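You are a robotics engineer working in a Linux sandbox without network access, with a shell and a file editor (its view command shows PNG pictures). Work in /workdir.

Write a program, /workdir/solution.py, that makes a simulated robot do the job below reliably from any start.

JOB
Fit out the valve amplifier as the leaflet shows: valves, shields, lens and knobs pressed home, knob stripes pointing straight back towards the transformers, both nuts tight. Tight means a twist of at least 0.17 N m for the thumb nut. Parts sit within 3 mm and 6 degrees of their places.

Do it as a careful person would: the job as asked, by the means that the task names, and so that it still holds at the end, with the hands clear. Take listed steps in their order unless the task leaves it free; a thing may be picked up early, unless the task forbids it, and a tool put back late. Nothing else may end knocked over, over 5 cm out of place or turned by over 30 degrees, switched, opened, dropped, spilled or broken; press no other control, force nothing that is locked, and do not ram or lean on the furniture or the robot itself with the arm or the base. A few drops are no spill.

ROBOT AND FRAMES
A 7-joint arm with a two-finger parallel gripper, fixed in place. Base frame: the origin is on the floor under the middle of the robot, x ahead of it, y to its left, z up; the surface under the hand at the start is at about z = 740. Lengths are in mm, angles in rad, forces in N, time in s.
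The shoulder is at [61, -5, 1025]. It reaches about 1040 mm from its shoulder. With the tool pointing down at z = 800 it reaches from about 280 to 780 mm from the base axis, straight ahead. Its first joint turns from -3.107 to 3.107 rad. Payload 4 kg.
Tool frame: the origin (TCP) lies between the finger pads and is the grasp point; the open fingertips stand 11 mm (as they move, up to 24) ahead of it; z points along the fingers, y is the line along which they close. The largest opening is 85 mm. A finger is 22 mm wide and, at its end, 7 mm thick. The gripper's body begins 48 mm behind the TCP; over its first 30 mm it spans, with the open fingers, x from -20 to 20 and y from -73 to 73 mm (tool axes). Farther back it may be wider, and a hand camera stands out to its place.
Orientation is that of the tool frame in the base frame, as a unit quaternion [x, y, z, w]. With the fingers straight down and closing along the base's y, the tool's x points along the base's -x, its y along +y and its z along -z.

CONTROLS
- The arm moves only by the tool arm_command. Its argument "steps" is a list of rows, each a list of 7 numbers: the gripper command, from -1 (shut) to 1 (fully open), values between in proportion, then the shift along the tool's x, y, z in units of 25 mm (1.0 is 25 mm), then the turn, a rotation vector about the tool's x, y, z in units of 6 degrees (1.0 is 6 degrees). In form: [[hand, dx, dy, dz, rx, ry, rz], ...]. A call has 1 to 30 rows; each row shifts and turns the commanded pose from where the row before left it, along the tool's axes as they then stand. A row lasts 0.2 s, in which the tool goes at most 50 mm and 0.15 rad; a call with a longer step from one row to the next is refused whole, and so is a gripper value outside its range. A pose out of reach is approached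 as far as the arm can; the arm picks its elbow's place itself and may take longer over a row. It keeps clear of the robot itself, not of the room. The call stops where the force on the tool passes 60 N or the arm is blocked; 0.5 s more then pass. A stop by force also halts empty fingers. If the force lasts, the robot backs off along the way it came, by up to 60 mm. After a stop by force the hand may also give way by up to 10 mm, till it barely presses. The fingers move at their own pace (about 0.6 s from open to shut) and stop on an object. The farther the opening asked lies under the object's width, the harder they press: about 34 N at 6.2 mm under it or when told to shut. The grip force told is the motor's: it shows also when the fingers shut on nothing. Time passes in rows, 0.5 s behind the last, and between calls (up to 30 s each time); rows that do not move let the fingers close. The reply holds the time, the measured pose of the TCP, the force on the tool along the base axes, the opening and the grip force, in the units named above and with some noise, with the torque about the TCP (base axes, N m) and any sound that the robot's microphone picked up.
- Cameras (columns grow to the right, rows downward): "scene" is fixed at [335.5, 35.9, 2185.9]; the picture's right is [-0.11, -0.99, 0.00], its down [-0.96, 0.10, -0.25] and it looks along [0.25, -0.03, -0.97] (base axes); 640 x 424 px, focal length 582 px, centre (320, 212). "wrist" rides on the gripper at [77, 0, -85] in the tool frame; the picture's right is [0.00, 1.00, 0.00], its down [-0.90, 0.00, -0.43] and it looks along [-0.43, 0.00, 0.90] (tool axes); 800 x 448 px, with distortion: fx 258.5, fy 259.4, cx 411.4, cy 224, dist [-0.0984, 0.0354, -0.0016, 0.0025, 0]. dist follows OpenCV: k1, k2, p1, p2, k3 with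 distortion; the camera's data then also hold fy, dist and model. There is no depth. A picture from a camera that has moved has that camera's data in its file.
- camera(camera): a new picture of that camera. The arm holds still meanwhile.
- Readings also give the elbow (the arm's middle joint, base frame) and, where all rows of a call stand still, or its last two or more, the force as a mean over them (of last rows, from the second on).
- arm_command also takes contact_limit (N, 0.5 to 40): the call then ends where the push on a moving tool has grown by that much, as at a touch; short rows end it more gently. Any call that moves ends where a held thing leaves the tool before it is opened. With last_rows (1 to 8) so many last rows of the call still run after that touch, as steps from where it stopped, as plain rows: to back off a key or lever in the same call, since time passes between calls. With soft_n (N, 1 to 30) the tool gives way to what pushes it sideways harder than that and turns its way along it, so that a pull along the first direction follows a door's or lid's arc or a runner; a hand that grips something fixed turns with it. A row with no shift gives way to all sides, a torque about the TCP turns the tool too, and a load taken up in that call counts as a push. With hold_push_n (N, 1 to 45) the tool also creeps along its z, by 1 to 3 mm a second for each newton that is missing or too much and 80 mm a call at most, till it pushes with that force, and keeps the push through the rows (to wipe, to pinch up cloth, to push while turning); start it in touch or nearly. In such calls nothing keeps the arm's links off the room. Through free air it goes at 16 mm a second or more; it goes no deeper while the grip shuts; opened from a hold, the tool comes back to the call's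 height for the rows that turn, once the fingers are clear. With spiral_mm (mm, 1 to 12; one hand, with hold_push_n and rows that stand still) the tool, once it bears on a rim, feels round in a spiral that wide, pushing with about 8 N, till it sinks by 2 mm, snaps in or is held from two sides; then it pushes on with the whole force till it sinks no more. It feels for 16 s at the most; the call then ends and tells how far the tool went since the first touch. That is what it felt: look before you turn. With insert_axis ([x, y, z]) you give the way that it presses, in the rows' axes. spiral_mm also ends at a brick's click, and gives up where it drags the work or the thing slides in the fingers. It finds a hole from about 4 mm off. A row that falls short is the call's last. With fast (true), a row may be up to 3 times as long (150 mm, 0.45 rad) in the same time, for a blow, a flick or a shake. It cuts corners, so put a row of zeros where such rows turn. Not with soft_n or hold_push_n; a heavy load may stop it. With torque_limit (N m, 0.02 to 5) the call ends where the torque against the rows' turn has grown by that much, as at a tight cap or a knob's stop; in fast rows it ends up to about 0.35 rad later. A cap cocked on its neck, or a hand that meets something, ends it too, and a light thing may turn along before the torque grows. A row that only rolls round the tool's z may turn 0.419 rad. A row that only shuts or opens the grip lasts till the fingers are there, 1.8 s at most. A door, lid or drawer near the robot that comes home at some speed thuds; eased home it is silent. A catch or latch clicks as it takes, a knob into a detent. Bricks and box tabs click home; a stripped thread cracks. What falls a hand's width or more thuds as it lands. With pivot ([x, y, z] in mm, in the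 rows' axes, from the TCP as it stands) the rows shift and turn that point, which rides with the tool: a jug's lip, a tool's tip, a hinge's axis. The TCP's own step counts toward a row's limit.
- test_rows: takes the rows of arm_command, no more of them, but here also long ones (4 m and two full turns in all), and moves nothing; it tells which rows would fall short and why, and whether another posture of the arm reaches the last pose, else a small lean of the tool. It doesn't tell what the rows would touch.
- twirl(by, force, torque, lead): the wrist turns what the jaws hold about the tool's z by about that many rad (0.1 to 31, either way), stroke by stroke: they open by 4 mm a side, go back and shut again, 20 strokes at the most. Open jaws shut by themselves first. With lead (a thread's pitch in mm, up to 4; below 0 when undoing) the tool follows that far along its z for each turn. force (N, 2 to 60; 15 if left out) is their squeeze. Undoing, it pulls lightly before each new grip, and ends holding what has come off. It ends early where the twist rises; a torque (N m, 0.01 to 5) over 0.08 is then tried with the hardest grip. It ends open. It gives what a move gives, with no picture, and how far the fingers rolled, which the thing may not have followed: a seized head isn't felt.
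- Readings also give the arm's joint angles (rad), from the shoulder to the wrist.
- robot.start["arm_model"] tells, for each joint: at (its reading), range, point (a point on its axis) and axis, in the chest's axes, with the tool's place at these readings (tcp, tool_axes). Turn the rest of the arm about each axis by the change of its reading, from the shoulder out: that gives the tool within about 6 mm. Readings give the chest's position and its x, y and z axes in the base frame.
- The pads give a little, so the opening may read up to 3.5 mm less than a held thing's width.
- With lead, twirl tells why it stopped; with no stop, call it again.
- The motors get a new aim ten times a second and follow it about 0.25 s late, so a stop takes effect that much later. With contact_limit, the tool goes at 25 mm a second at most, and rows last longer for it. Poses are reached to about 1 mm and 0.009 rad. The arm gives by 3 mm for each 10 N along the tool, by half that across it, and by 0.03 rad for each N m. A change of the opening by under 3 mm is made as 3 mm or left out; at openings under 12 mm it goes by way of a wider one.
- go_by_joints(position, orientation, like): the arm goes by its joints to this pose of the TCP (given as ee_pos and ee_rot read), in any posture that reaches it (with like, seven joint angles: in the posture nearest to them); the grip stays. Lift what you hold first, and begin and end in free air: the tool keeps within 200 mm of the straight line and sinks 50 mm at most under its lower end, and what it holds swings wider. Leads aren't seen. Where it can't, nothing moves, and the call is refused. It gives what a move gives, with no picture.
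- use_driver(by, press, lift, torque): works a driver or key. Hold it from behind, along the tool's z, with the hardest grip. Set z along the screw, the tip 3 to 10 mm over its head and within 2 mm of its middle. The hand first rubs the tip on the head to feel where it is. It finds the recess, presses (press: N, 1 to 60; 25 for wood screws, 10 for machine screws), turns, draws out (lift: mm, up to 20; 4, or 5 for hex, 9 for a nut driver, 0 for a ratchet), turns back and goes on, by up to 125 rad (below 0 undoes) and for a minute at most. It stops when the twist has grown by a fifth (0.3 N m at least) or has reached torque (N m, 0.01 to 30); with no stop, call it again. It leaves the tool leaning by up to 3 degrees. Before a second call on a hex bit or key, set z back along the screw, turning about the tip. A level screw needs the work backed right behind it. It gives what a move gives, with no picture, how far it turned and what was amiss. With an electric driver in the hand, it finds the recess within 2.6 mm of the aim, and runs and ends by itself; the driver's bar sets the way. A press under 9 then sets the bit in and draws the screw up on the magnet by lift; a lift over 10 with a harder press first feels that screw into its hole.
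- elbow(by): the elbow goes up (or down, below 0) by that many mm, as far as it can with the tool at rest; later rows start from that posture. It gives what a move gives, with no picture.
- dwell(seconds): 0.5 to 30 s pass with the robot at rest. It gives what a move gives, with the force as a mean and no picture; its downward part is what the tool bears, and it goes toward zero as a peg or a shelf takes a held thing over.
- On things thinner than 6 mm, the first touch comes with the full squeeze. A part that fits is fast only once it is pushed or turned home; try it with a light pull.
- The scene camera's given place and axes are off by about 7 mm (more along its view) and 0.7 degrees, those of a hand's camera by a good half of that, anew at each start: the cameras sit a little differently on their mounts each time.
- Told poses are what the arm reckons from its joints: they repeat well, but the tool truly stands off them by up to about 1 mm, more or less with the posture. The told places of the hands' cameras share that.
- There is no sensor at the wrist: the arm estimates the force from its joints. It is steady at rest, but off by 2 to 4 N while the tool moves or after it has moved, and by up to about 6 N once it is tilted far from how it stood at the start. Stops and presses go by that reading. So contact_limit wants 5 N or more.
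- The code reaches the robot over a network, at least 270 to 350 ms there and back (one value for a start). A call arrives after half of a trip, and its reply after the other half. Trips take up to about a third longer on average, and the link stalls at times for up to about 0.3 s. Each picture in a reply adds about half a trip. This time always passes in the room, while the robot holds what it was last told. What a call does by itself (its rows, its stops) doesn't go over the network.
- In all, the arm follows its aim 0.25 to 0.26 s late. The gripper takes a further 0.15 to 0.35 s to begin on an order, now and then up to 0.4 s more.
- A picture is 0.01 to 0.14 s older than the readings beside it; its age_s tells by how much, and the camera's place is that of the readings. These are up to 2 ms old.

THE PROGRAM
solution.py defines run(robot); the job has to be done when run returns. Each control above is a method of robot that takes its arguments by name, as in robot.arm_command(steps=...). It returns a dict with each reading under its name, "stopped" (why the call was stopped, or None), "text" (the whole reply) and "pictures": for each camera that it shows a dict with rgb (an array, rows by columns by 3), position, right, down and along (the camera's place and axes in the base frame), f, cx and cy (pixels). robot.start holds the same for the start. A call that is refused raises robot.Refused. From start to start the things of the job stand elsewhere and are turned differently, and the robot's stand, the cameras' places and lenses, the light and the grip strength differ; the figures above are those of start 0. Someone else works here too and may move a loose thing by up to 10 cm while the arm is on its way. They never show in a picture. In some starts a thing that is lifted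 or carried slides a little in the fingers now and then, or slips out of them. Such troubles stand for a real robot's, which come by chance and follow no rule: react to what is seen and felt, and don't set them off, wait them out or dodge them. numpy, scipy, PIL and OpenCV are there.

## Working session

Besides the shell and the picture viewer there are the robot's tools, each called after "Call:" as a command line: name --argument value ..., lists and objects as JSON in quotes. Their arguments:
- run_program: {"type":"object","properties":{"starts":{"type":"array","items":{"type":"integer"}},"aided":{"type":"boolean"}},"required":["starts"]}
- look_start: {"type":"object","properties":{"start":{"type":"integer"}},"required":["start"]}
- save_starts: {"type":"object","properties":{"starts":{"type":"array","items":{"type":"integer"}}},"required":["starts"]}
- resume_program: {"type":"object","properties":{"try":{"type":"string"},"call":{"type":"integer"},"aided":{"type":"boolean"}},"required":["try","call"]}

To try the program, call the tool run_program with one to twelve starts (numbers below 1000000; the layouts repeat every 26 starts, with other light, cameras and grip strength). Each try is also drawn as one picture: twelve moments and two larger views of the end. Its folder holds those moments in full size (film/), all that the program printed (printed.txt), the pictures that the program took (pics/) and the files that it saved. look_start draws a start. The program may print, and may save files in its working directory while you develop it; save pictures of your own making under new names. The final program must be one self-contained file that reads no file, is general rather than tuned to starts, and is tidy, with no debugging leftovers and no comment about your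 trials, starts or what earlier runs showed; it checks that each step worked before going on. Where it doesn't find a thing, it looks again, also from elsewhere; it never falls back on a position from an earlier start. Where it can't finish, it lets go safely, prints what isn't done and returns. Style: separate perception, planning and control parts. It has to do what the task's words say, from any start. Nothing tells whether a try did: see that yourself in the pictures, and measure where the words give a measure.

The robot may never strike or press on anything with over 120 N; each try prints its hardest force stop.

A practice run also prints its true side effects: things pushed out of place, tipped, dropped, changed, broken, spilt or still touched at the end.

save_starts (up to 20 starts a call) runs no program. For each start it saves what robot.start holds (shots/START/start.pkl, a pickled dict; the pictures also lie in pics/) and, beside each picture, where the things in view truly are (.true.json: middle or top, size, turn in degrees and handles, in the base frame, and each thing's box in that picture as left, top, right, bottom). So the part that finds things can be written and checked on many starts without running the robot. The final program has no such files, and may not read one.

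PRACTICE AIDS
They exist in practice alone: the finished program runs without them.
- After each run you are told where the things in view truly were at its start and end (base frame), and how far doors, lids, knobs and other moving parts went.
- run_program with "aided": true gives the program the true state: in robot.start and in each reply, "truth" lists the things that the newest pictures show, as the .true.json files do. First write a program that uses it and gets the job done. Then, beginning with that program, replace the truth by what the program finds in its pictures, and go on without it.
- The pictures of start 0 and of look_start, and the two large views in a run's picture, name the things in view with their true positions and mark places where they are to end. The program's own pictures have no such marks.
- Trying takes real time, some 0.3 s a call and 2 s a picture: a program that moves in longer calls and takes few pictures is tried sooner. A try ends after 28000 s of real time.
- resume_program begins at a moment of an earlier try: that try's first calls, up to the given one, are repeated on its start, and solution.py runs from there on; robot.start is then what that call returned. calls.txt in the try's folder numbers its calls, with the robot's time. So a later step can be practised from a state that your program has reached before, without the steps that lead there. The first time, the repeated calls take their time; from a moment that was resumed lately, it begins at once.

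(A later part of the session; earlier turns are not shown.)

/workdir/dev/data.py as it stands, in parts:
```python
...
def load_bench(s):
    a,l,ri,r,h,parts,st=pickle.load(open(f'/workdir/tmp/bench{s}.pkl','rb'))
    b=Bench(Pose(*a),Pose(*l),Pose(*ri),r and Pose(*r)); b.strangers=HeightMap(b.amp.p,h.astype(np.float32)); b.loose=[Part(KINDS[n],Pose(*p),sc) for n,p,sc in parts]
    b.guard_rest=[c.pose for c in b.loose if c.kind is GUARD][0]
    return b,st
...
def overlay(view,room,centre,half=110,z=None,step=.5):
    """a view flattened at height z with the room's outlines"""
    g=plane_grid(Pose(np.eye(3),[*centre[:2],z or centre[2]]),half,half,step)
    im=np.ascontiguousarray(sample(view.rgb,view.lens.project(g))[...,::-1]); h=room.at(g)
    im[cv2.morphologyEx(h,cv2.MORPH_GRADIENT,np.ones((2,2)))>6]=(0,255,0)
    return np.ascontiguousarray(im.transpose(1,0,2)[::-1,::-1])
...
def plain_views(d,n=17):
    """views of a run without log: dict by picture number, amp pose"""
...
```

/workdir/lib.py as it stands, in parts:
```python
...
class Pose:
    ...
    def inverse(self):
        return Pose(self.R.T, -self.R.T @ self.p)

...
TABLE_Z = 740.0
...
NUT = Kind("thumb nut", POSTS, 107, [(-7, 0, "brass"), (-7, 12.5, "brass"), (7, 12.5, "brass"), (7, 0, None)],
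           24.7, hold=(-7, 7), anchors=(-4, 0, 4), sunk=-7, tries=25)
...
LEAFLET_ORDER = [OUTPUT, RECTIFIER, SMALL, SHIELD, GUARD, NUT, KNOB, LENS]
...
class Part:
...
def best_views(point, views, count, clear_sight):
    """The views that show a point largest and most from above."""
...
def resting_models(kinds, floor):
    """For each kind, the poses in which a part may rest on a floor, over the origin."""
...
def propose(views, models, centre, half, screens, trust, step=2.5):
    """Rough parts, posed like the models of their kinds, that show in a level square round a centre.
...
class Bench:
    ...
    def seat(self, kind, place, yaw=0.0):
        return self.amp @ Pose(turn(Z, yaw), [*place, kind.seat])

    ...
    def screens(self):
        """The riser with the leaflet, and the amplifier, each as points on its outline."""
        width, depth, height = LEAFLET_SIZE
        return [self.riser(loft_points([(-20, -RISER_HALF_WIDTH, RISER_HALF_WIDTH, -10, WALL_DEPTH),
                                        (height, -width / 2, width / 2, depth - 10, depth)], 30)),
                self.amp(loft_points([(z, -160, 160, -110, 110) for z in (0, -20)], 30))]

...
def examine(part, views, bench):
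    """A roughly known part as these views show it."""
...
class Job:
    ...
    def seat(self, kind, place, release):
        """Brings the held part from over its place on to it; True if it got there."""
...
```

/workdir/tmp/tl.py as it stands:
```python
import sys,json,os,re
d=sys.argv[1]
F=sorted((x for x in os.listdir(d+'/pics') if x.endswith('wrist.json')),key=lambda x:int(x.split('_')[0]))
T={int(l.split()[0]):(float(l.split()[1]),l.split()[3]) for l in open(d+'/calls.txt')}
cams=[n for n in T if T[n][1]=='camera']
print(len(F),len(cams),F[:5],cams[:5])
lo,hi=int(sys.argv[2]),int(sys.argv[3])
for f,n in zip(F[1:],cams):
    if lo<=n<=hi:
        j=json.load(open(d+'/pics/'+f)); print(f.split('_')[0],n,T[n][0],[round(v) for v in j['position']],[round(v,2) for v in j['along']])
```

```bash
cd /workdir; cat src/a2_things.py src/b2_parts.py
```

```text
# ---- The hand, in the tool frame ----

FULL_OPENING = 85.0
PAD_WIDTH, PAD_LENGTH = 22.0, 37.5
CAMERA_ON_HAND = Pose(axes_from([-0.43, 0, 0.9027], Y), [77, 0, -85])


def fingertip(opening):
    """How far the fingertips stand ahead of the TCP; they swing forward as they shut."""
    return 24 - 57.15 * (0.995 - math.sqrt(1 - ((opening / 2 - 5.6) / 57.15) ** 2))


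def finger_pieces(opening):
    """One finger as lofts between rectangles (z, x from, x to, y from, y to); the pad comes first."""
    y, z = opening / 2, fingertip(opening)
    crank = -62 - 0.27 * opening
    return [((z, -11, 11, y, y + 7), (z - PAD_LENGTH, -11, 11, y, y + 7)),
            ((z - 6, -7.5, 7.5, y + 7, y + 13), (z - 38, -7.5, 7.5, y + 7, y + 13)),
            ((z - 36, -14, 14, y, y + 14), (z - 46, -19, 19, y, y + 30)),
            ((z - 46, -14, 14, y + 17, y + 31), (crank + 3, -14, 14, 52, 68)),
            ((z - 46, -19, 19, y, y + 14), (-77, -19, 19, 6, 20))]


HAND_PIECES = [((-48, -20, 20, -22, 22), (-75, -30, 30, -42, 42)),
               ((-66, -14, 14, -68, 68), (-93, -14, 14, -68, 68)),
               ((-75, -30, 30, -42, 42), (-100, -38, 38, -42, 42))]
WRIST_PIECES = [((-100, -38, 38, -36, 36), (-310, -45, 45, -43, 43)),
                ((-83, -55, -35, -17, 17), (-118, -55, -35, -17, 17)),
                ((-82, 66, 90, -14, 14), (-110, 66, 99, -14, 14)),
                ((-105, 45, 85, -14, 14), (-128, 37, 70, -14, 14)),
                ((-143, 37, 78, -46, 46), (-167, 37, 78, -46, 46))]


def loft_points(piece, spacing=1000.0):
    """Points on the surface of a loft; with a wide spacing, just its corners."""
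    front, back = np.array(piece, float)
    sizes = abs(front[0] - back[0]), max(front[2] - front[1], back[2] - back[1]), front[4] - front[3]
    grid = np.array(list(itertools.product(*(np.linspace(0, 1, math.ceil(s / spacing) + 1) for s in sizes))))
    t, u, v = grid[np.any((grid == 0) | (grid == 1), axis=1)].T
    z, x0, x1, y0, y1 = (front + np.outer(t, back - front)).T
    return np.column_stack([x0 + u * (x1 - x0), y0 + v * (y1 - y0), z])


def both_sides(points):
    return np.vstack([points, points * [1, -1, 1]])


# ---- The amplifier: origin in the middle of its deck, x to the right, y to the back ----

TABLE_Z = 740.0
DECK_HEIGHT = 52.0
DECK_Z = TABLE_Z + DECK_HEIGHT
RINGS = [(-62, 12), (0, 12), (62, 12)]
COLLARS = [(-75, -42), (-15, -42), (45, -42)]
DIALS = [(-108, -85), (-46, -85), (16, -85), (78, -85)]
POSTS = [(-112, 12), (112, 12)]
LAMP = (124, -85)
TRANSFORMERS = [(-70, 77), (30, 77)]
DECK_BLOCKS = [(TRANSFORMERS, 41, 26, 67), ([(113, 76)], 16, 16, 61), (POSTS, 6, 6, 94), (POSTS, 3, 3, 110),
               (COLLARS, 12, 12, 12), (DIALS + [LAMP], 4, 4, 13)]      # places, half sizes and height


# ---- The valve rack: origin in the middle of its top ----

RACK_SIZE = (200.0, 110.0, 18.0)
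RACK_HOLES = [(x, 30, 10.5) for x in (-77.5, -15.5, 46.5)] + [(x, -30, 7) for x in (-46.5, 15.5, 77.5)]


# ---- The riser: origin over the front of its legs, in the middle of its top, y to the back ----

RISER_Z = 850.0
RISER_HALF_WIDTH, RISER_OVERHANG = 226.0, 6.0
RISER_OPENING = (204.0, 17.0)       # the half width between its legs, and how far under its top that begins
LEAFLET_SIZE = (420.0, 148.0, 262.0)        # it leans back on the riser
BENCH_HALF_WIDTH, BENCH_DEPTH = 680.0, 545.0        # the stretch of table before the riser
WALL_DEPTH = 200.0


# ---- The loose parts ----

LIKELY = 0.45       # the least score at which a part on the bare table counts as seen


def appearance(kind, pose, eye, spacing=1.5):
    """What a part shows to a camera at eye: points in its own frame, their layers of COLOURS and their shares.

    The points are those of its near side, and a band of bare wood round its outline.
    """
    points, normals, areas, colours = surface(kind, spacing)
    eye = pose.inverse()(eye)
    weights = areas * np.sum(normals * unit(eye - points), axis=1) * np.where(colours == "pins", 0.5, 1)
    front = weights > 0
    screen = axes_from(eye, unit([0.3, 0.9, 0.1]))
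    depth = np.linalg.norm(eye)
    flat = points @ screen
    corners = cv2.convexHull((flat[:, :2] * depth / (depth - flat[:, 2:])).astype(np.float32))[:, 0]
    corners = np.vstack([corners, corners[:1]])
    along = np.append(0, np.cumsum(np.linalg.norm(np.diff(corners, axis=0), axis=1)))
    stops = np.arange(0, along[-1], spacing)
    outline = np.column_stack([np.interp(stops, along, corners[:, i]) for i in range(2)])
    outward = unit(np.roll(outline, -1, 0) - np.roll(outline, 1, 0))[:, ::-1] * [1, -1]
    band = np.vstack([outline + outward * gap for gap in (1.2, 2.7, 4.2)]) @ screen[:, :2].T
    layers = [COLOURS.index(colour) for colour in colours[front]] + [0] * len(band)
    shares = np.zeros((len(layers), 2))
    shares[:-len(band), 0], shares[-len(band):, 1] = weights[front] / weights[front].sum(), 1 / len(band)
    return np.vstack([points[front], band]), np.array(layers), shares


def agreement(fits, shares):
    """One score from 0 to 1 out of the colour fits of a part's body and of the band round it."""
    body, band = (fits @ shares).T
    return body * (0.2 + 0.8 * band)


class Likeness:
    """Scores poses of a part near a given one, from 0 to 1, by how well they explain some views."""

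    def __init__(self, kind, pose, views):
        self.looks = []
        for view in views:
            points, layers, shares = appearance(kind, pose, view.lens.pose.p, 2.0 if kind.radius > 14 else 1.3)
            seen = sample(view.clear, view.lens.project(pose(points))[None])[0] > 0.99
            if shares[seen].sum(axis=0).min() > 0.4:
                self.looks.append((view, points[seen], layers[seen], shares[seen] / shares[seen].sum(axis=0)))

    def __call__(self, poses):
        scores = [agreement(view.colour_at(np.stack([pose(points) for pose in poses]), layers), shares)
                  for view, points, layers, shares in self.looks]
        return np.mean(scores, axis=0) if scores else np.zeros(len(poses))


def climb(score, pose, shifts, turns, steps):
    """Improves a pose by shifts along some directions and turns about some axes (given in rad per mm)."""
    moves = [(shift, np.zeros(3)) for shift in shifts] + [(np.zeros(3), axis) for axis in turns]
    moves = np.array(moves).reshape(-1, 6)
    for step in steps:
        trials = [pose.turned(move[3:], pose.p).shifted(move[:3]) for move in np.vstack([moves, -moves]) * step]
        here, *others = score([pose] + trials)
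        ahead, behind = np.reshape(others, (2, -1))
        amounts = np.clip(0.5 * (ahead - behind) / np.maximum(2 * here - ahead - behind, 1e-4), -1, 1)
        move = amounts * step @ moves
        pose = pose.turned(move[3:], pose.p).shifted(move[:3])
    return pose


def fit_part(kind, pose, views, free=False, rough=4.0):
    """The part that fits the views best near a pose: at rest on its support, or else free in space."""
    lever = GUARD_HALF_LENGTH / 2 if kind is GUARD else max(kind.top * 0.7, 15)
    along = heading(Part(kind, pose).yaw)
    shifts, turns = [along, np.cross(Z, along)], [Z / lever] if kind.long or Part(kind, pose).lies else []
    if free:
        shifts, turns = list(pose.R.T), list(pose.R.T[:3 if kind is GUARD else 2] / lever)
    elif kind.long:
        runs = rough * np.arange(-7, 8)
        scores = Likeness(kind, pose, views)([pose.shifted(run * along) for run in runs])
        pose = pose.shifted(runs[np.argmax(scores - np.abs(runs) / 1000)] * along)
    for steps in ((rough, rough, rough * 0.6, 2), (1.5, 1.0, 1.0)):
        likeness = Likeness(kind, pose, views)
        pose = climb(likeness, pose, shifts, turns, steps)
    return Part(kind, pose, likeness([pose])[0])


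def best_views(point, views, count, clear_sight):
    """The views that show a point largest and most from above."""
    def quality(view):
        ray = view.lens.pose.p - point
        return unit(ray)[2] ** 2 / np.linalg.norm(ray)

    rim = point + 25 * np.array([[X, -X, Y, -Y]])
    usable = (view for view in sorted(views, key=quality, reverse=True)
              if sample(view.clear, view.lens.project(rim)).min() > 0.99 and clear_sight(point, view.lens.pose.p))
    return list(itertools.islice(usable, count))


def mosaic(views, points, images, screens=()):
    """The views' images blended over a grid of points, each where it is seen most from above.

    Screens are point sets whose hulls may block the sight.
    """
    total, weights = 0.0, 1e-9
    for view in views:
        pixels, clear = view.lens.project(points), view.clear.copy()
        for screen in screens:
            view.cover(clear, screen, 0)
        ray = view.lens.pose.p - points
        distance = np.linalg.norm(ray, axis=-1)
        weight = (sample(clear, pixels) > 0.99) * (ray[..., 2] / distance) ** 16 * (300 / distance) ** 2
        weight = weight.astype(np.float32)
        total += weight * np.array([sample(image, pixels) for image in images(view)])
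        weights = weights + weight
    return total / weights


def resting_models(kinds, floor):
    """For each kind, the poses in which a part may rest on a floor, over the origin."""
    def yaws(kind):
        return degrees_range(172.5, 15) if kind.lying else degrees_range(88.5, 3) if kind is GUARD else [0.0]

    lift = (floor - TABLE_Z) * Z
    return {kind: [resting_pose(kind, 0, 0, yaw).shifted(lift) for yaw in yaws(kind)] for kind in kinds}


def propose(views, models, centre, half, screens, trust, step=2.5):
    """Rough parts, posed like the models of their kinds, that show in a level square round a centre.

    Trust weighs points from 0 to 1.
    """
    grid = plane_grid(Pose(np.eye(3), centre), half, half, step)
    layers = mosaic(views, grid.astype(np.float32), lambda view: np.split(view.colours, len(COLOURS)), screens) / 255
    solid = (cv2.blur(layers[1:].max(axis=0), (3, 3)) > 0.45).astype(np.uint8)
    solid &= 1 - cv2.morphologyEx(solid, cv2.MORPH_OPEN, np.ones((round(90 / step),) * 2, np.uint8))
    seeds = np.flatnonzero(solid * trust(grid))
    places = grid.reshape(-1, 3)[seeds]
    for kind, poses in models.items():
        scores = []
        for pose in poses:
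            points, layer, shares = appearance(kind, pose, pose.p + 1e4 * Z, 7.0 if kind is GUARD else 4.0)
            x, y = np.round(pose(points)[:, :2] / step).astype(int).T
            offsets = (layer * len(grid) + y) * len(grid) + x
            scores.append(np.concatenate([agreement(layers.take(some[:, None] + offsets, mode="clip"), shares)
                                          for some in np.array_split(seeds, 16)]))
        best, which = np.max(scores, axis=0) * trust(places), np.argmax(scores, axis=0)
        for _ in range(len(kind.places) + 4):
            if not len(best) or best.max() < 0.35:
                break
            i = best.argmax()
            yield Part(kind, poses[which[i]].shifted(places[i] * [1, 1, 0]))
            best[np.linalg.norm(places - places[i], axis=1) < (100 if kind is GUARD else 0.4 * kind.top + 10)] = 0


def end_over_end(pose):
    return pose @ Pose(turn(Y, math.pi), np.zeros(3))


def open_end_evidence(shield, views):
    """Above zero if a shield's seam and its dark mouth are at the end taken as the open one."""
    evidence, heights = 0.0, np.arange(-15, 15.1, 0.5)
    for view in views:
        eye, brightness = view.lens.pose.p, view.tones()[..., 0]
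        towards = axes_from(shield.axis, eye - shield.p)
        arc = 14 * turn(Z, np.linspace(-0.8, 0.8, 15))[..., 0] @ towards.T
        light, clear = view.flatten(brightness, shield.p + arc[:, None] + np.outer(heights, shield.axis))
        if clear.all():
            line = light.mean(axis=0)
            dip = (line[:-8] + line[8:]) / 2 - line[4:-4]
            evidence += dip[np.abs(heights[4:-4] + 10) < 2].max() - dip[np.abs(heights[4:-4] - 10) < 2].max()
            end = np.sign((eye - shield.p) @ shield.axis)
            face = shield(Z * end * SHIELD.top + 8 * turn(Z, degrees_range(170, 20))[..., 0])
            facing = unit(eye - face.mean(axis=0)) @ shield.axis * end
            darkness = -0.75 - np.median(view.flatten(brightness, face[None])[0])
            evidence -= 0.15 * end * np.clip(darkness, -0.3 * ramp(facing, 0.35, 0.55), 0.4 * ramp(facing, 0.1, 0.25))
    return evidence


def stripe_pose(knob, view, spread=174):
    """A knob's pose with its x axis along the stripe on its top, which is sought within so many degrees; or None.

    Only narrow bright things count, as a broad sheen may lie across the top.
    """
    def stripe(x, y):
        return ramp(np.abs(y), 1.5, 0.9) * ramp(x, -0.3, 0.3), (np.hypot(x, y) < 9.7) & (np.abs(y) < 5.5) & (x > -5)

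    top = knob.shifted(knob.axis * KNOB.top)
    for half, yaws in ((15, degrees_range(spread, 6)), (11.5, degrees_range(6, 0.5))):
        light, _ = view.flatten(view.rgb.mean(axis=2), plane_grid(top, half, half, 0.25))
        score, top = slide_and_turn(cv2.morphologyEx(light, cv2.MORPH_TOPHAT, disc(10)), top, 0.25, stripe, 10, yaws)
    return Pose(top.R, knob.p) if score > 0.69 else None


def swung_pose(rectifier, line, view):
    """The held rectifier's pose if its orange base shows that it has swung about the line between the pads; or None."""
    red, green, blue = cv2.split(cv2.blur(view.rgb.astype(np.float32), (3, 3)) + 4)
    orange = cv2.morphologyEx(np.uint8((red > 1.75 * green) & (green > 1.2 * blue)), cv2.MORPH_CLOSE, np.ones((1, 15)))
    points, _, _, colours = surface(RECTIFIER, 3.0)
    base, bulb = points[colours == "orange"], points[colours == "glass"]

    def fit(angle, slide):
        pose = rectifier.turned(line * angle, rectifier(np.mean(RECTIFIER.hold) * Z)) @ Pose(np.eye(3), slide * Z)
        drawn = np.zeros_like(orange)
        view.cover(drawn, pose(base), 1)
        near = cv2.dilate(drawn, np.ones((41, 41)))
        if pose.inverse()(view.lens.pose.p)[2] > base[:, 2].max():
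            view.cover(drawn, pose(bulb), 0)
        return Part(RECTIFIER, pose, np.sum(orange & drawn) / (np.sum(orange & near | drawn) + 1))

    fits = [max((fit(angle, slide) for slide in (-3, 0, 3)), key=lambda part: part.score)
            for angle in (0, *degrees_range(84, 4))]
    best = max(fits, key=lambda part: part.score)
    return best.pose if best.score > max(fits[0].score + 0.07, 0.3) else None


def come_to_rest(part, supports):
    """A part's pose once it has sunk down where it is: flat on the table, or borne by what is under it."""
    kind = part.kind
    pose = resting_pose(kind, *part.pose.p[:2], part.yaw, part.tipped)

    def depths(pose):
        points = Part(kind, pose).points(2.0)
        return supports.at(points) - points[:, 2]

    if np.count_nonzero(depths(pose) > 3) < 10:
        return pose
    across = np.cross(Z, heading(part.yaw))
    sloping = [pose.turned(across * angle, pose.p) for angle in degrees_range(28 * kind.long, 0.5)]
    return min((pose.shifted(depths(pose).max() * Z) for pose in sloping), key=lambda pose: pose.p[2])


def examine_guard(pose, views, first_pose):
    """Fits the guard: on its rest if it is where it first lay, else at the likeliest height and slope."""
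    def fit(height, slope):
        flat = resting_pose(GUARD, *pose.p[:2], bearing(pose.R[:, 0]))
        return fit_part(GUARD, flat @ Pose(turn(Y, slope), height * Z), views)

    on_rest = fit(GUARD_REST_HEIGHT, 0)
    if not first_pose or np.linalg.norm(np.abs(first_pose.inverse()(on_rest.pose(100 * X))) - 100 * X) < 10:
        return on_rest
    return max(on_rest, fit(0, 0), fit(5, 0), fit(9, 0.07), fit(9, -0.07), key=lambda part: part.score)


def fit_resting(kind, pose, views, supports):
    """Fits a part on whatever bears it."""
    part = fit_part(kind, pose, views)
    for _ in range(2):
        pose = come_to_rest(part, supports)
        if abs(pose.p[2] - part.pose.p[2]) > 1 or angle_between(pose.axis, part.pose.axis) > 0.03:
            part = fit_part(kind, pose, views)
    return part


def examine_lying(kind, pose, views, supports):
    """Fits a valve or a shield, and settles which way round it lies."""
    part = fit_resting(kind, pose, views, supports)
    if kind is SMALL:
        part = max(part, fit_part(kind, end_over_end(part.pose), views), key=lambda part: part.score)
    if kind is SHIELD and open_end_evidence(part.pose, views) < -0.005:
        part = fit_part(kind, end_over_end(part.pose), views, rough=1.5)
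    return part


def bore_evidence(part, views):
    """How much darker a standing part's upper face is in its middle than farther out, as a logarithm.

    The lens is judged in red alone, in which its dome is as bright as the table.
    """
    rings = part.pose.p + part.kind.top * Z + np.multiply.outer([1.2, 6.5], turn(Z, degrees_range(170, 20))[..., 0])
    lights = np.log([view.flatten(view.rgb, rings)[0] + 8 for view in views])[..., :1 if part.kind is LENS else 3]
    middle, outer = lights.mean(axis=(0, 3))
    return np.median(outer) - middle.mean()


def examine_standing(known, views, supports):
    """Fits a nut, a knob or the lens, which may have fallen on its side or on its head.

    Some views hardly tell whether it lies, or which end is its top; then what was known of it decides.
    """
    kind = known.kind

    def fit(near, tipped, yaws=(0,)):
        poses = [come_to_rest(Part(kind, resting_pose(kind, *near.pose.p[:2], known.yaw + yaw, tipped)), supports)
                 for yaw in yaws]
        return fit_resting(kind, max(poses, key=lambda pose: Likeness(kind, pose, views)([pose])[0]), views, supports)

    standing = fit(known, UPRIGHT)
    if standing.score < LIKELY / 2:
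        return standing
    lying = fit(standing, ON_SIDE, degrees_range(180, 30)[1:])
    standing = max(standing, fit(lying, UPRIGHT), key=lambda part: part.score)
    on_head = fit(standing, ON_HEAD)
    if bore_evidence(on_head, views) > 0.1:
        standing = on_head
    lying.note = standing.note = (standing.score, lying.score, bore_evidence(on_head, views))
    if lying.score > standing.score + (-0.03 if known.lies else 0.01):
        return replace(lying, pose=end_over_end(lying.pose)) if lying.pose.axis @ known.pose.axis < -0.5 else lying
    if kind is KNOB and not standing.tipped:
        nearest = min(views, key=lambda view: np.linalg.norm(view.lens.pose.p - standing.pose.p))
        standing.pose = stripe_pose(standing.pose, nearest) or standing.pose
    return standing


def overlap(a, b):
    """True if one part's core runs through the other."""
    def core(part):
        return part.pose.p + np.outer(np.linspace(-1, 1, 24) * part.kind.core, part.spine)

    apart = np.linalg.norm(core(a)[:, None] - core(b), axis=2).min()
    return apart < 0.7 * (a.kind.radius + b.kind.radius)
```

```bash
cd /workdir; sed -n 690,725p runs/055_start1027/calls.txt | tr '\n' ';'; python tmp/tl.py runs/055_start1027 690 730; python tmp/tl.py runs/055_start1027 700 1900 | awk '{ if ($6+0<1075 || $6+0>1085) print }' | head -30; python - <<'E'
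import cv2,numpy as np,os
d='runs/055_start1027/pics/'
F=sorted((x for x in os.listdir(d) if x.endswith('wrist.png')),key=lambda x:int(x.split('_')[0]))
i=F.index('754_wrist.png')
ims=[cv2.imread(d+f) for f in F[i:i+6]]
for im,f in zip(ims,F[i:]): cv2.putText(im,f[:4],(5,25),0,0.8,(0,255,255),2)
cv2.imwrite('tmp/a.png',np.vstack([np.hstack(ims[i:i+2]) for i in (0,2)]))
E
```

```text
690 1615.1 s twirl;691 1616.3 s arm_command;692 1617.9 s arm_command;693 1620.1 s arm_command;694 1623.6 s go_by_joints;695 1623.9 s camera;696 1625.7 s arm_command;697 1628.1 s arm_command;698 1628.4 s camera;699 1630.4 s arm_command;700 1631.4 s arm_command;701 1633.8 s arm_command;702 1635.2 s arm_command;703 1636.6 s arm_command;704 1639.2 s arm_command;705 1641.3 s go_by_joints;706 1643.1 s arm_command;707 1648.8 s go_by_joints;708 1654.5 s go_by_joints;709 1654.8 s camera;710 1658.2 s go_by_joints;711 1658.5 s camera;712 1665.5 s go_by_joints;713 1665.8 s camera;714 1668.9 s go_by_joints;715 1669.2 s camera;716 1672.4 s go_by_joints;717 1672.7 s camera;718 1674.8 s go_by_joints;719 1675.1 s camera;720 1677.8 s go_by_joints;721 1678.1 s camera;722 1680.9 s go_by_joints;723 1681.2 s camera;724 1683.8 s go_by_joints;725 1684.1 s camera;654 653 ['000_wrist.json', '003_wrist.json', '005_wrist.json', '008_wrist.json', '010_wrist.json'] [2, 4, 6, 8, 11]
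754 695 1623.9 [749, -35, 1114] [0.21, -0.05, -0.98]
757 698 1628.4 [749, -35, 947] [0.2, -0.05, -0.98]
768 709 1654.8 [375, 61, 1079] [0.0, -0.01, -1.0]
770 711 1658.5 [305, -227, 1080] [0.0, 0.0, -1.0]
773 713 1665.8 [279, -328, 1079] [-0.04, 0.03, -1.0]
775 715 1669.2 [418, -102, 1080] [-0.05, 0.01, -1.0]
777 717 1672.7 [398, 164, 1079] [-0.05, -0.03, -1.0]
779 719 1675.1 [488, 296, 1080] [-0.0, 0.0, -1.0]
781 721 1678.1 [570, 13, 1079] [0.0, -0.0, -1.0]
783 723 1681.2 [500, -275, 1080] [-0.0, 0.0, -1.0]
785 725 1684.1 [296, -487, 1079] [0.0, -0.0, -1.0]
787 727 1687.5 [357, -524, 1079] [0.11, -0.16, -0.98]
789 729 1690.2 [520, -360, 1079] [0.16, -0.11, -0.98]
654 653 ['000_wrist.json', '003_wrist.json', '005_wrist.json', '008_wrist.json', '010_wrist.json'] [2, 4, 6, 8, 11]
```

View /workdir/tmp/a.png

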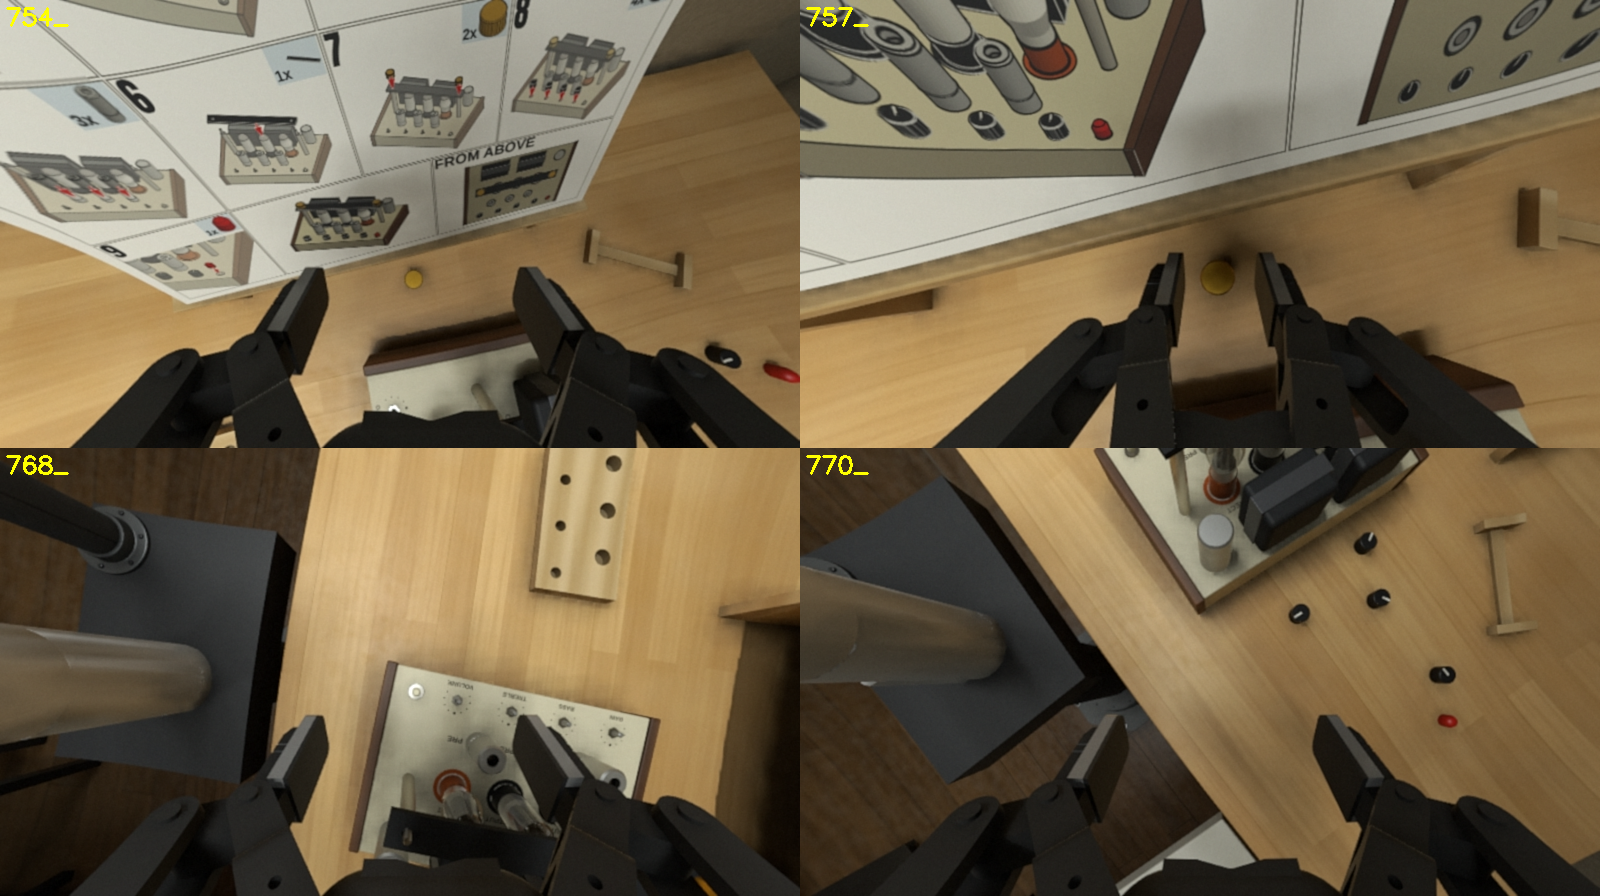

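```bash
cd /workdir; python tmp/tl.py runs/055_start1027 730 765 | awk '{print $1,$4,$5,$6}' | tr '\n' ';'; python - <<'E'
import cv2,numpy as np,os
im=cv2.imread('runs/055_start1027/film.png'); print(im.shape)
cv2.imwrite('tmp/a.png',im[600:])
E
```

```text
654 '003_wrist.json', '005_wrist.json', '008_wrist.json',;791 [614, -150, 1079];793 [628, 80, 1080];795 [558, 300, 1079];797 [633, -3, 1082];799 [502, 5, 1081];801 [627, -103, 1082];803 [497, -95, 1081];806 [368, -87, 1082];808 [365, 109, 1079];810 [332, -185, 1080];812 [318, -290, 1079];814 [428, -47, 1079];816 [374, 213, 1079];818 [445, 357, 1079];820 [564, 87, 1079];822 [531, -208, 1079];825 [356, -445, 1079];827 [422, -472, 1079];(1000, 1280, 3)
```

View /workdir/tmp/a.png

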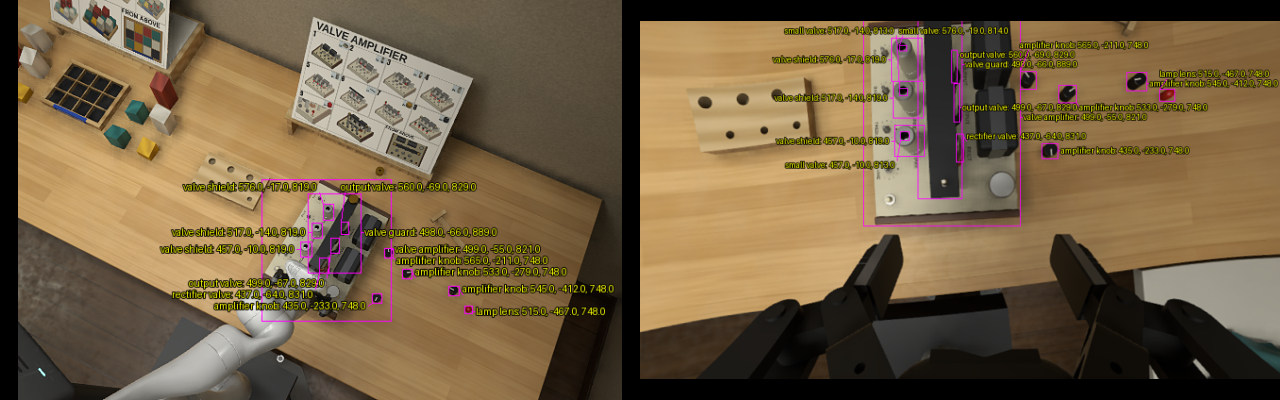

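```bash
cd /workdir; export OMP_NUM_THREADS=1; cat > tmp/q2.py <<'E'
import sys; sys.path.insert(0,'/workdir')
from dev.data import *
b,st=load_bench('w1027'); V,amp=plain_views('runs/055_start1027',20)
for kind in LEAFLET_ORDER[:5]:
    for place in kind.places:
        b.loose.remove(next(p for p in b.loose if p.kind is kind)); b.fitted[kind,place]=Part(kind,b.seat(kind,place))
b.loose=[p for p in b.loose if p.kind is not NUT]; b.fitted[NUT,NUT.places[0]]=Part(NUT,b.seat(NUT,NUT.places[0]))
room=b.room()
W=[V[c] for c in V.calls if 768<=c<=795]
c=[745,-90,754]
ims=[overlay(v,room,c,100,step=.6) for v in W[-5:]+[W[6]]]
ims2=[overlay(V[c_],room,c,100,step=.6) for c_ in (797,801,820,829,831,833) if c_ in V.calls]
while len(ims2)<6: ims2.append(ims[0]*0)
cv2.imwrite('tmp/a.png',np.vstack([np.hstack(ims),np.hstack(ims2)]))
trust=functools.partial(b.trust_at,room)
for p in propose(W,resting_models([NUT],TABLE_Z),[*b.amp.p[:2],754],760,b.screens(),trust):
    near=best_views(p.pose.p,W,4,room.clear_sight); e=examine(p,near,b); print(p.pose.p,len(near),e.score,e.pose.p,trust(e.pose.p),b.riser.inverse()(e.pose.p))
E
python tmp/q2.py
```

```text
[769.58 -92.62 747.  ] 4 0.8297353202678553 [782.77 -90.99 747.  ] 0.0 [  80.76    5.37 -103.  ]
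```

View /workdir/tmp/a.png

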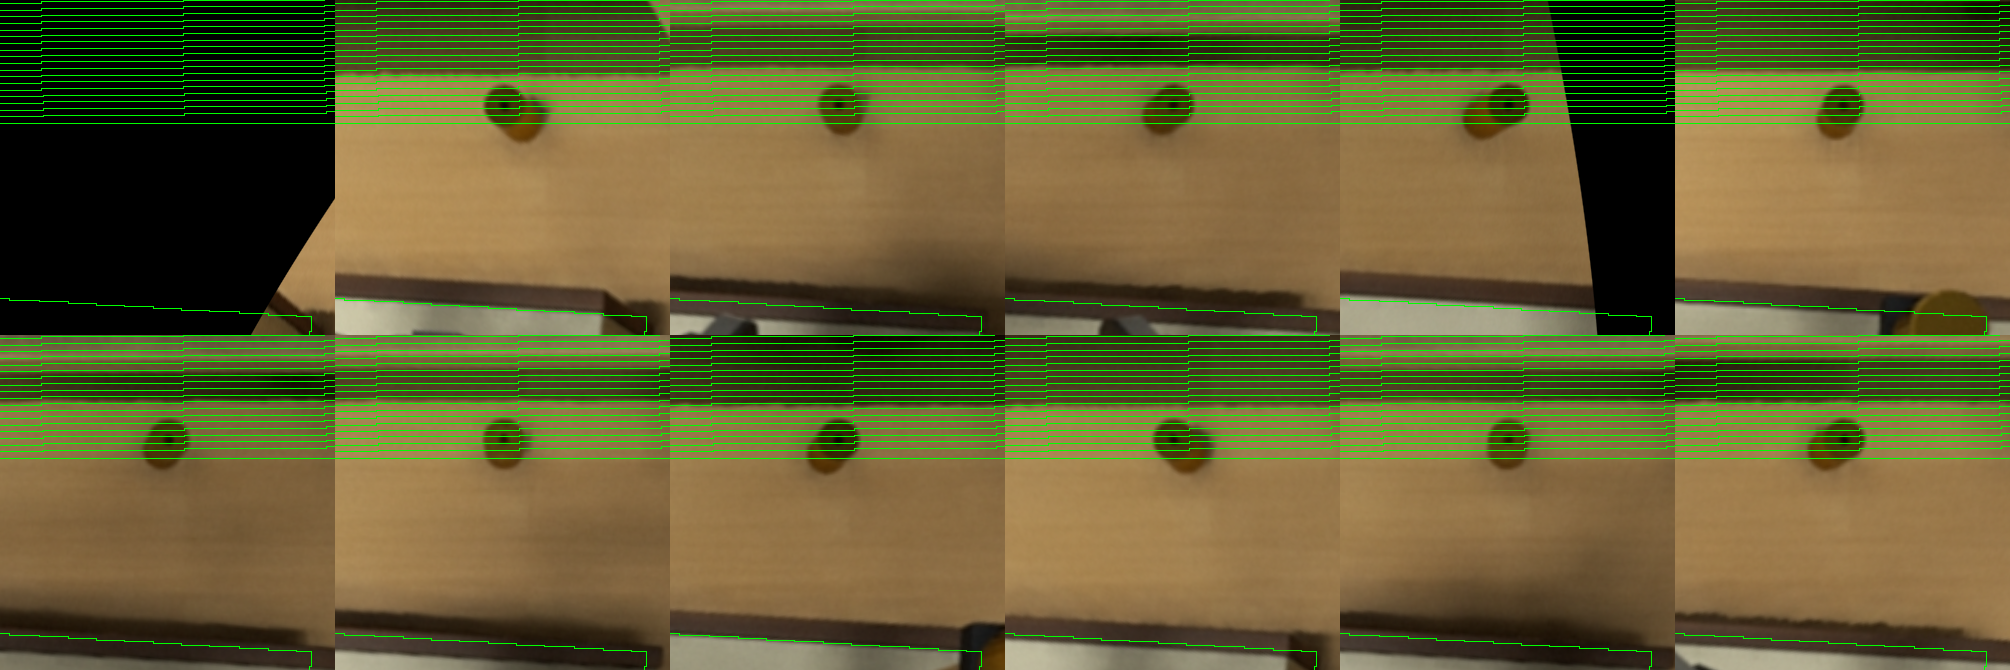

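```bash
cd /workdir; cat src/c2_plan.py src/a3_parts.py
```

```text
# ---- Room for the hand ----

TRAVEL_Z = 1000.0       # the TCP's height on the way between things
EASY_REACH = 712.0      # from the shoulder to the wrist, with some bend left in the elbow
LIFT = 30.0             # a hold is entered and left in a straight line over at least this far


@functools.cache
def hand_points(opening):
    """Points on the fingertips, and on the rest of the hand."""
    pieces = finger_pieces(opening)
    return (both_sides(np.vstack([loft_points(piece, 3.7) for piece in pieces[:2]])).astype(np.float32),
            np.vstack([both_sides(loft_points(piece, 10)) for piece in pieces[2:]]
                      + [loft_points(piece, 13) for piece in HAND_PIECES + WRIST_PIECES]).astype(np.float32))


@functools.cache
def pad_corners(opening):
    return both_sides(loft_points(finger_pieces(opening)[0]))


def stays_over(room, poses, points, margin, gap):
    """For each pose, whether these points stay a gap over all that is within a margin."""
    R, p = np.array([pose.R for pose in poses], np.float32), np.array([pose.p for pose in poses], np.float32)
    points = points @ R.reshape(-1, 3, 3).transpose(0, 2, 1) + p.reshape(-1, 1, 3)
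    return np.all(points[..., 2] >= room.at(points, margin) + gap, axis=1)


def hand_is_clear(room, poses, opening, roomy=False):
    tips, rest = hand_points(round(opening))
    clear = stays_over(room, poses, tips, 5 if roomy else 2, 1.4)
    clear[clear] = stays_over(room, list(itertools.compress(poses, clear)), rest, *((14, 9) if roomy else (8, 4)))
    return clear


def way_out(tool):
    """The steepest way up along which the pads slide off what they held."""
    return unit(Z - tool.R[2, 1] * tool.R[:, 1])


def between(a, b, share):
    rotation = Rotation.from_matrix(b.R @ a.R.T).as_rotvec()
    return a.turned(rotation * share, a.p).shifted((b.p - a.p) * share)


# ---- Ways to hold a part ----

PAD_SPOTS = [(0, 4.5), (0, 8), (0, 13), (0, 19), (-7, 4.5), (7, 4.5)]      # across a pad, and back from its tip


@dataclass(eq=False)
class Hold:
    """Where the tool takes hold of a part or lets it go."""

    tool: Pose
    cost: float = 0.0
    opening: float = 0.0
    posture: np.ndarray = None
    way: list = None        # the poses that lead from it up to the travelling height

    def shifted(self, by):
        return replace(self, tool=self.tool.shifted(by), way=[pose.shifted(by) for pose in self.way])


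def grip_frames(part):
    """Orientations of the tool whose fingers close across a part."""
    spine = part.spine
    level = unit(np.cross(Z, spine)) if abs(spine[2]) < 0.99 else part.pose.R[:, 1]
    steepest = 84 if part.kind is not GUARD else 14 if part.pose.p[2] > TABLE_Z + GUARD_REST_HEIGHT else 0
    for line in turn(spine, degrees_range(steepest, 7)) @ level:
        down = unit(line * line[2] - Z)
        for side, pitch in itertools.product((1, -1), degrees_range(67.5, 7.5) if abs(line[2]) < 0.6 else ()):
            ahead = math.cos(pitch) * down + math.sin(pitch) * np.cross(line, down)
            yield np.column_stack([np.cross(side * line, ahead), side * line, ahead])


def pressing_cost(part, R, p):
    """The added cost of tool poses for pressing a part home; inf where the fingers are in the way or far off centre."""
    slant = angle_between(R[:, 2], -part.pose.axis)
    lowest = (p - part.pose.p) @ part.pose.axis + (pad_corners(part.kind.width) @ R.T @ part.pose.axis).min()
    off_centre = np.linalg.norm(p + 15 * R[:, 2] - part.pose.p, axis=1)
    return np.where((lowest > part.kind.sunk + 1.5) & (slant < 1.25) & (off_centre < 58), 1.2 * slant ** 2, math.inf)


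def grip_options(part, frames, to_fit):
    """Holds that have a part well between the pads, whatever may stand in their way, the best first."""
    kind, spine, floor, holds = part.kind, part.spine, DECK_Z if part.on_deck else TABLE_Z, []
    middle, anchors = (part.pose(kind.top * Z), [0]) if part.flat else (part.pose.p, kind.anchors)
    stretch = np.arange(kind.hold[0], kind.hold[1] + 0.1)
    tip, body = fingertip(kind.width), part.points(8.0)
    pad = pad_corners(kind.width + 8) + Z * (tip - fingertip(kind.width + 8))
    spots = np.array([(x, 0, tip - depth) for x, depth in PAD_SPOTS])
    for R in frames:
        p = (middle + np.outer(anchors, spine)[:, None] - spots @ R.T).reshape(-1, 3)
        up = way_out(Pose(R, p))
        p += np.outer(np.maximum(floor + 2 - p[:, 2] - (pad @ R[2]).min(), 0) / up[2], up)
        x, _, z = np.moveaxis((middle + np.outer(stretch, spine) - p[:, None]) @ R, -1, 0)
        inside = np.minimum(PAD_WIDTH / 2 - np.abs(x), PAD_LENGTH / 2 - np.abs(z - tip + PAD_LENGTH / 2))
        length, firm = np.count_nonzero(inside > 0, axis=1), inside.max(axis=1)
        lever = np.abs((inside > 0) @ stretch) / np.maximum(length, 1) / (0.8 * np.ptp(stretch) + 10)
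        costs = (25 / np.maximum(length, 1) + 5 / np.maximum(firm, 0.1) + lever + 12 * R[2, 1] ** 2
                 + 0.5 * angle_between(R[:, 2], -Z) ** 2 + 0.8 * angle_between(R @ CAMERA_ON_HAND.axis, -Z) ** 2
                 + (pressing_cost(part, R, p) if to_fit else 0))
        x, _, z = np.moveaxis((body - p[:, None]) @ R, -1, 0)
        good = (length >= 7) & (firm >= 2.5) & (costs < math.inf) & ~np.any((np.abs(x) < 34) & (z < -42), axis=1)
        distinct = {tuple(np.round(p[i] / 3)): i for i in np.argsort(-costs) if good[i]}
        holds += [Hold(Pose(R, p[i]), costs[i]) for i in distinct.values()]
    return sorted(holds, key=lambda hold: hold.cost)


@dataclass
class Transfer:
    """A plan to take a part and to let it go elsewhere."""

    grip: Hold
    release: Hold
    load: Part              # the part in the tool frame

    @property
    def cost(self):
        return self.grip.cost + self.release.cost


@dataclass
class Shove:
    """A plan to move a part over the table with the fingertips, from behind it or pressing on its top."""

    start: Hold
    end: Hold
    on_top: bool


def gaps_round(part, shifts, points):
    """For each shift of a part, how far these points lie from it, seen from above."""
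    spine = part.spine[:2]
    offsets = points[:, :2] - (part.pose.p + shifts)[:, None, :2]
    along = np.clip(offsets @ spine, -part.kind.core, part.kind.core)
    return np.linalg.norm(offsets - along[..., None] * spine, axis=-1) - part.kind.radius


def lowest_spot(R, opening, side):
    """The lowest spot of one finger (side 1 or -1) or of both (side 0), from the TCP of a tool turned like this."""
    points = hand_points(round(opening))[0]
    points = points[points[:, 1] * side >= 0] @ R.T
    return points[points[:, 2] < points[:, 2].min() + 0.5].mean(axis=0)


def straddles(tool, opening, part):
    """True if the open fingers stand on either side of a part, well within its ends and low enough to catch it."""
    kind, ahead = part.kind, unit(np.cross(Z, tool.R[:, 1]))
    x, y, _ = tool.inverse()(part.pose.p + np.outer(np.linspace(*kind.hold, 50), part.spine)).T
    off_middle = abs((tool((fingertip(kind.width) - 5) * Z) - part.pose.p) @ ahead)
    return (np.any((np.abs(x) < 8) & (np.abs(y) < opening / 2))
            and (not kind.long or off_middle < 0.8 * (kind.core + kind.radius) * abs(part.spine @ ahead))
            and all((tool.p + lowest_spot(tool.R, opening, side))[2] < part.pose.p[2] + 2 for side in (1, -1)))


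def shoving_frames(outward, step, roll_step):
    """Orientations of the tool for shoving, each with a cost for its lean; the steps are in degrees."""
    leans = [(0, 0, roll) for roll in range(0, 360, 15)]
    leans += [(yaw, lean, roll) for lean in (15, 30, 45, 60, 68, 77) for roll in range(0, 360, roll_step)
              for yaw in [*range(-45, 45, step), *range(45, 315, 15)]]
    for yaw, lean, roll in np.radians(leans):
        yield (turn(Z, outward + yaw) @ turn(Y, math.pi - lean) @ turn(Z, roll),
               lean ** 2 + 0.3 * abs(math.sin(2 * roll)) * lean)

# ---- The parts: each has its origin in its middle and its z axis towards its top ----


@dataclass(frozen=True, eq=False)
class Kind:
    name: str
    places: list            # where on the deck the parts of this kind belong
    seat: float             # height of a fitted part's middle over the deck
    profile: list           # (height, radius, colour up to the next entry), from the bottom up
    width: float            # between the pads
    hold: tuple             # the stretch of the body that the pads may touch
    anchors: tuple          # points of that stretch to aim the fingers at
    sunk: float             # when it is fitted, there is no room for fingers below this height
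    lying: tuple = None     # if it rests on its side: height of its middle and rise of its axis
    rise: float = 22.0      # how far over its seat it is well clear of all that stands there
    rim: float = 12.0       # how far over its seat it stands if it just misses
    play: float = 1.8       # the spacing of tries that are sure to hit its hole or stud
    tries: int = 12
    rubs: bool = False      # whether it may be rubbed round on a rim without harm
    yaws: tuple = tuple(np.radians(np.arange(0, 360, 15)))      # how it may be turned when fitted

    @property
    def foot(self):
        return self.profile[0][0]

    @property
    def top(self):
        return self.profile[-1][0]

    @property
    def radius(self):
        return max(r for _, r, _ in self.profile)

    @property
    def core(self):
        """Half the length of the line that the part surrounds by about its radius."""
        return max((GUARD_HALF_LENGTH if self is GUARD else self.top) - self.radius, 0)

    @property
    def long(self):
        return self.hold[1] - self.hold[0] > 20 or bool(self.lying)


OUTPUT = Kind("output valve", RINGS[:2], 37,
              [(-47.5, 0, "pins"), (-47.5, 9, "pins"), (-37, 9, "black"), (-37, 16, "black"), (-15.5, 16, "black"),
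               (-15.5, 15, "glass"), (36, 15, "dome"), (42, 12, "dome"), (46, 7, "dome"), (47.5, 0, None)],
              31.0, hold=(-14, 36), anchors=(-4, 4, 12, 20, 28), sunk=-30, lying=(15.4, -0.02), play=2.7, tries=7)
RECTIFIER = Kind("rectifier valve", RINGS[2:], 39,
                 [(-49.5, 0, "pins"), (-49.5, 9, "pins"), (-38.5, 9, "orange"), (-38.5, 15, "orange"),
                  (-15, 15, "glass"), (-6, 15.5, "glass"), (12, 19, "glass"), (33, 14, "glass"), (39, 14, "dome"),
                  (46, 9.5, "dome"), (49.5, 0, None)],
                 38.5, hold=(5, 19), anchors=(8, 12, 16), sunk=-30, lying=(18.0, 0.087), play=2.7, tries=7)
SMALL = Kind("small valve", COLLARS, 21,
             [(-27.5, 0, "pins"), (-27.5, 6.5, "pins"), (-20.5, 6.5, "pins"), (-20.5, 10, "glass"), (20, 10, "dome"),
              (24, 7.5, "dome"), (26.5, 4, "dome"), (27.5, 0, None)],
             20.5, hold=(-20, 20), anchors=(-8, 0, 4, 8, 12), sunk=-7, lying=(10.0, 0.0), rubs=True)
SHIELD = Kind("valve shield", COLLARS, 27, [(-27, 0, "hollow"), (-27, 14, "steel"), (27, 14, "steel"), (27, 0, None)],
              28.5, hold=(-27, 27), anchors=(-20, -12, -4, 4, 12, 20), sunk=-13, lying=(14.0, 0.0), rise=59,
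              play=1.2, tries=25)
GUARD = Kind("valve guard", [(0, 12)], 97, [(-3, 15, "black"), (3, 15, None)],
             30.0, hold=(-100, 100), anchors=(-88, -45, -31, -14, 0, 14, 31, 45, 88), sunk=-20, rise=26, rim=16,
             tries=25, yaws=(0, math.pi))
NUT = Kind("thumb nut", POSTS, 107, [(-7, 0, "brass"), (-7, 12.5, "brass"), (7, 12.5, "brass"), (7, 0, None)],
           24.7, hold=(-7, 7), anchors=(-4, 0, 4), sunk=-7, tries=25)
KNOB = Kind("knob", DIALS, 11, [(-8.5, 0, "sheen"), (-8.5, 11.3, "black"), (8.5, 11.3, "sheen"), (8.5, 0, None)],
            22.4, hold=(-8.5, 8.5), anchors=(-4, 0, 4), sunk=-9, rubs=True, yaws=(math.pi / 2,))
LENS = Kind("lamp lens", [LAMP], 10,
            [(-8, 0, "bore"), (-8, 4.5, "red"), (-8, 8.5, "red"), (2, 8.5, "red"), (6, 6, "red"), (8, 0, None)],
            16.5, hold=(-8, 3), anchors=(-5, -2, 1), sunk=-8, rubs=True)
LEAFLET_ORDER = [OUTPUT, RECTIFIER, SMALL, SHIELD, GUARD, NUT, KNOB, LENS]
GUARD_HALF_LENGTH, GUARD_REST_HEIGHT = 127.0, 14.0
GUARD_REST_BLOCKS = [(-70, 0, 8, 26, 14), (70, 0, 8, 26, 14), (0, 0, 70, 8, 5)]     # place, half sizes and height


UPRIGHT, ON_SIDE, ON_HEAD = range(3)        # by how many quarter turns a part that should stand has tipped over


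def resting_pose(kind, x, y, yaw, tipped=UPRIGHT):
    """A part's pose at rest on the table. The yaw is that of its top if it lies, else that of its x axis."""
    height, rise = kind.lying or ((-kind.foot, kind.radius, kind.top)[tipped], (1 - tipped) * math.pi / 2)
    return Pose(turn(Z, yaw) @ turn(Y, math.pi / 2 - rise), [x, y, TABLE_Z + height])


@dataclass(eq=False)
class Part:
    kind: Kind
    pose: Pose
    score: float = 0.0
    note: tuple = None

    @property
    def spine(self):
        return self.pose.R[:, 0] if self.kind is GUARD else self.pose.axis

    @property
    def tipped(self):
        return UPRIGHT if self.kind.long else round(angle_between(self.pose.axis, Z) / (math.pi / 2))

    @property
    def lies(self):
        return bool(self.kind.lying) or self.tipped == ON_SIDE

    @property
    def yaw(self):
        return bearing(self.pose.axis if self.lies else self.pose.R[:, 0])

    @property
    def on_deck(self):
        return self.pose.p[2] > DECK_Z

    @property
    def flat(self):
        """True if the part lies so low that only the very fingertips can take it."""
        return self.pose.p[2] < TABLE_Z + 4

    def points(self, spacing):
        return self.pose(surface(self.kind, spacing)[0])


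@functools.cache
def surface(kind, spacing=1.5):
    """Points all over a part, with their outward normals, the areas they stand for and their colours."""
    if kind is GUARD:
        points = loft_points([(z, -GUARD_HALF_LENGTH, GUARD_HALF_LENGTH, -15, 15) for z in (-3, 3)], spacing)
        normals = unit(np.trunc(points / [GUARD_HALF_LENGTH, 15, 3]))
        return points, normals, np.full(len(points), spacing ** 2), np.full(len(points), "black")
    rows, colours = [], []
    for (s0, r0, colour), (s1, r1, _) in itertools.pairwise(kind.profile):
        length = math.hypot(s1 - s0, r1 - r0)
        rings = math.ceil(length / spacing)
        for t in (np.arange(rings) + 0.5) / rings:
            s, r = s0 + t * (s1 - s0), r0 + t * (r1 - r0)
            count = math.ceil(math.tau * r / spacing)
            for a in (np.arange(count) + len(rows) * 0.38) * math.tau / count:
                rows.append([*(r * heading(a) + s * Z), *((s1 - s0) * heading(a) + (r0 - r1) * Z) / length,
                             math.tau * r / count * length / rings])
            colours += [colour] * count
    rows = np.array(rows)
    return rows[:, :3], rows[:, 3:6], rows[:, 6], np.array(colours)
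```

```bash
cd /workdir; export OMP_NUM_THREADS=1; python tmp/tl.py runs/055_start1031 300 760 | awk '{print $1,$4,$5,$6}' | tr '\n' ';' | cut -c1-3500
```

```text
697 '003_wrist.json', '006_wrist.json', '008_wrist.json',;346 [407, -409, 1114];348 [441, -180, 1110];357 [454, -150, 1080];359 [380, -202, 1079];362 [425, -63, 1079];365 [561, -42, 1047];367 [584, -56, 1061];370 [572, -132, 1061];372 [584, -139, 1047];374 [505, -47, 1020];376 [505, -47, 855];387 [666, -172, 1113];390 [498, -338, 1035];399 [413, -406, 1080];401 [304, -421, 1079];404 [426, -296, 1080];406 [454, -396, 1108];408 [454, -396, 938];418 [646, -69, 1044];479 [470, 128, 1109];487 [455, 158, 1079];489 [376, 208, 1079];492 [562, -41, 1046];494 [584, -57, 1061];497 [572, -131, 1061];499 [584, -139, 1047];501 [473, 138, 1112];503 [473, 138, 942];512 [687, -57, 1030];531 [452, 4, 1094];533 [452, 2, 926];550 [435, -192, 1114];552 [435, -191, 945];577 [479, 243, 1085];579 [478, 244, 916];597 [400, 344, 1109];599 [400, 344, 937];624 [650, 66, 1084];626 [662, 68, 916];644 [400, 344, 1108];646 [399, 343, 937];673 [794, 193, 1107];675 [794, 193, 942];785 [754, 194, 1107];787 [796, 217, 942];797 [725, 229, 1080];799 [753, 103, 1080];803 [676, 348, 1080];805 [746, 240, 1099];807 [778, 258, 937];
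```

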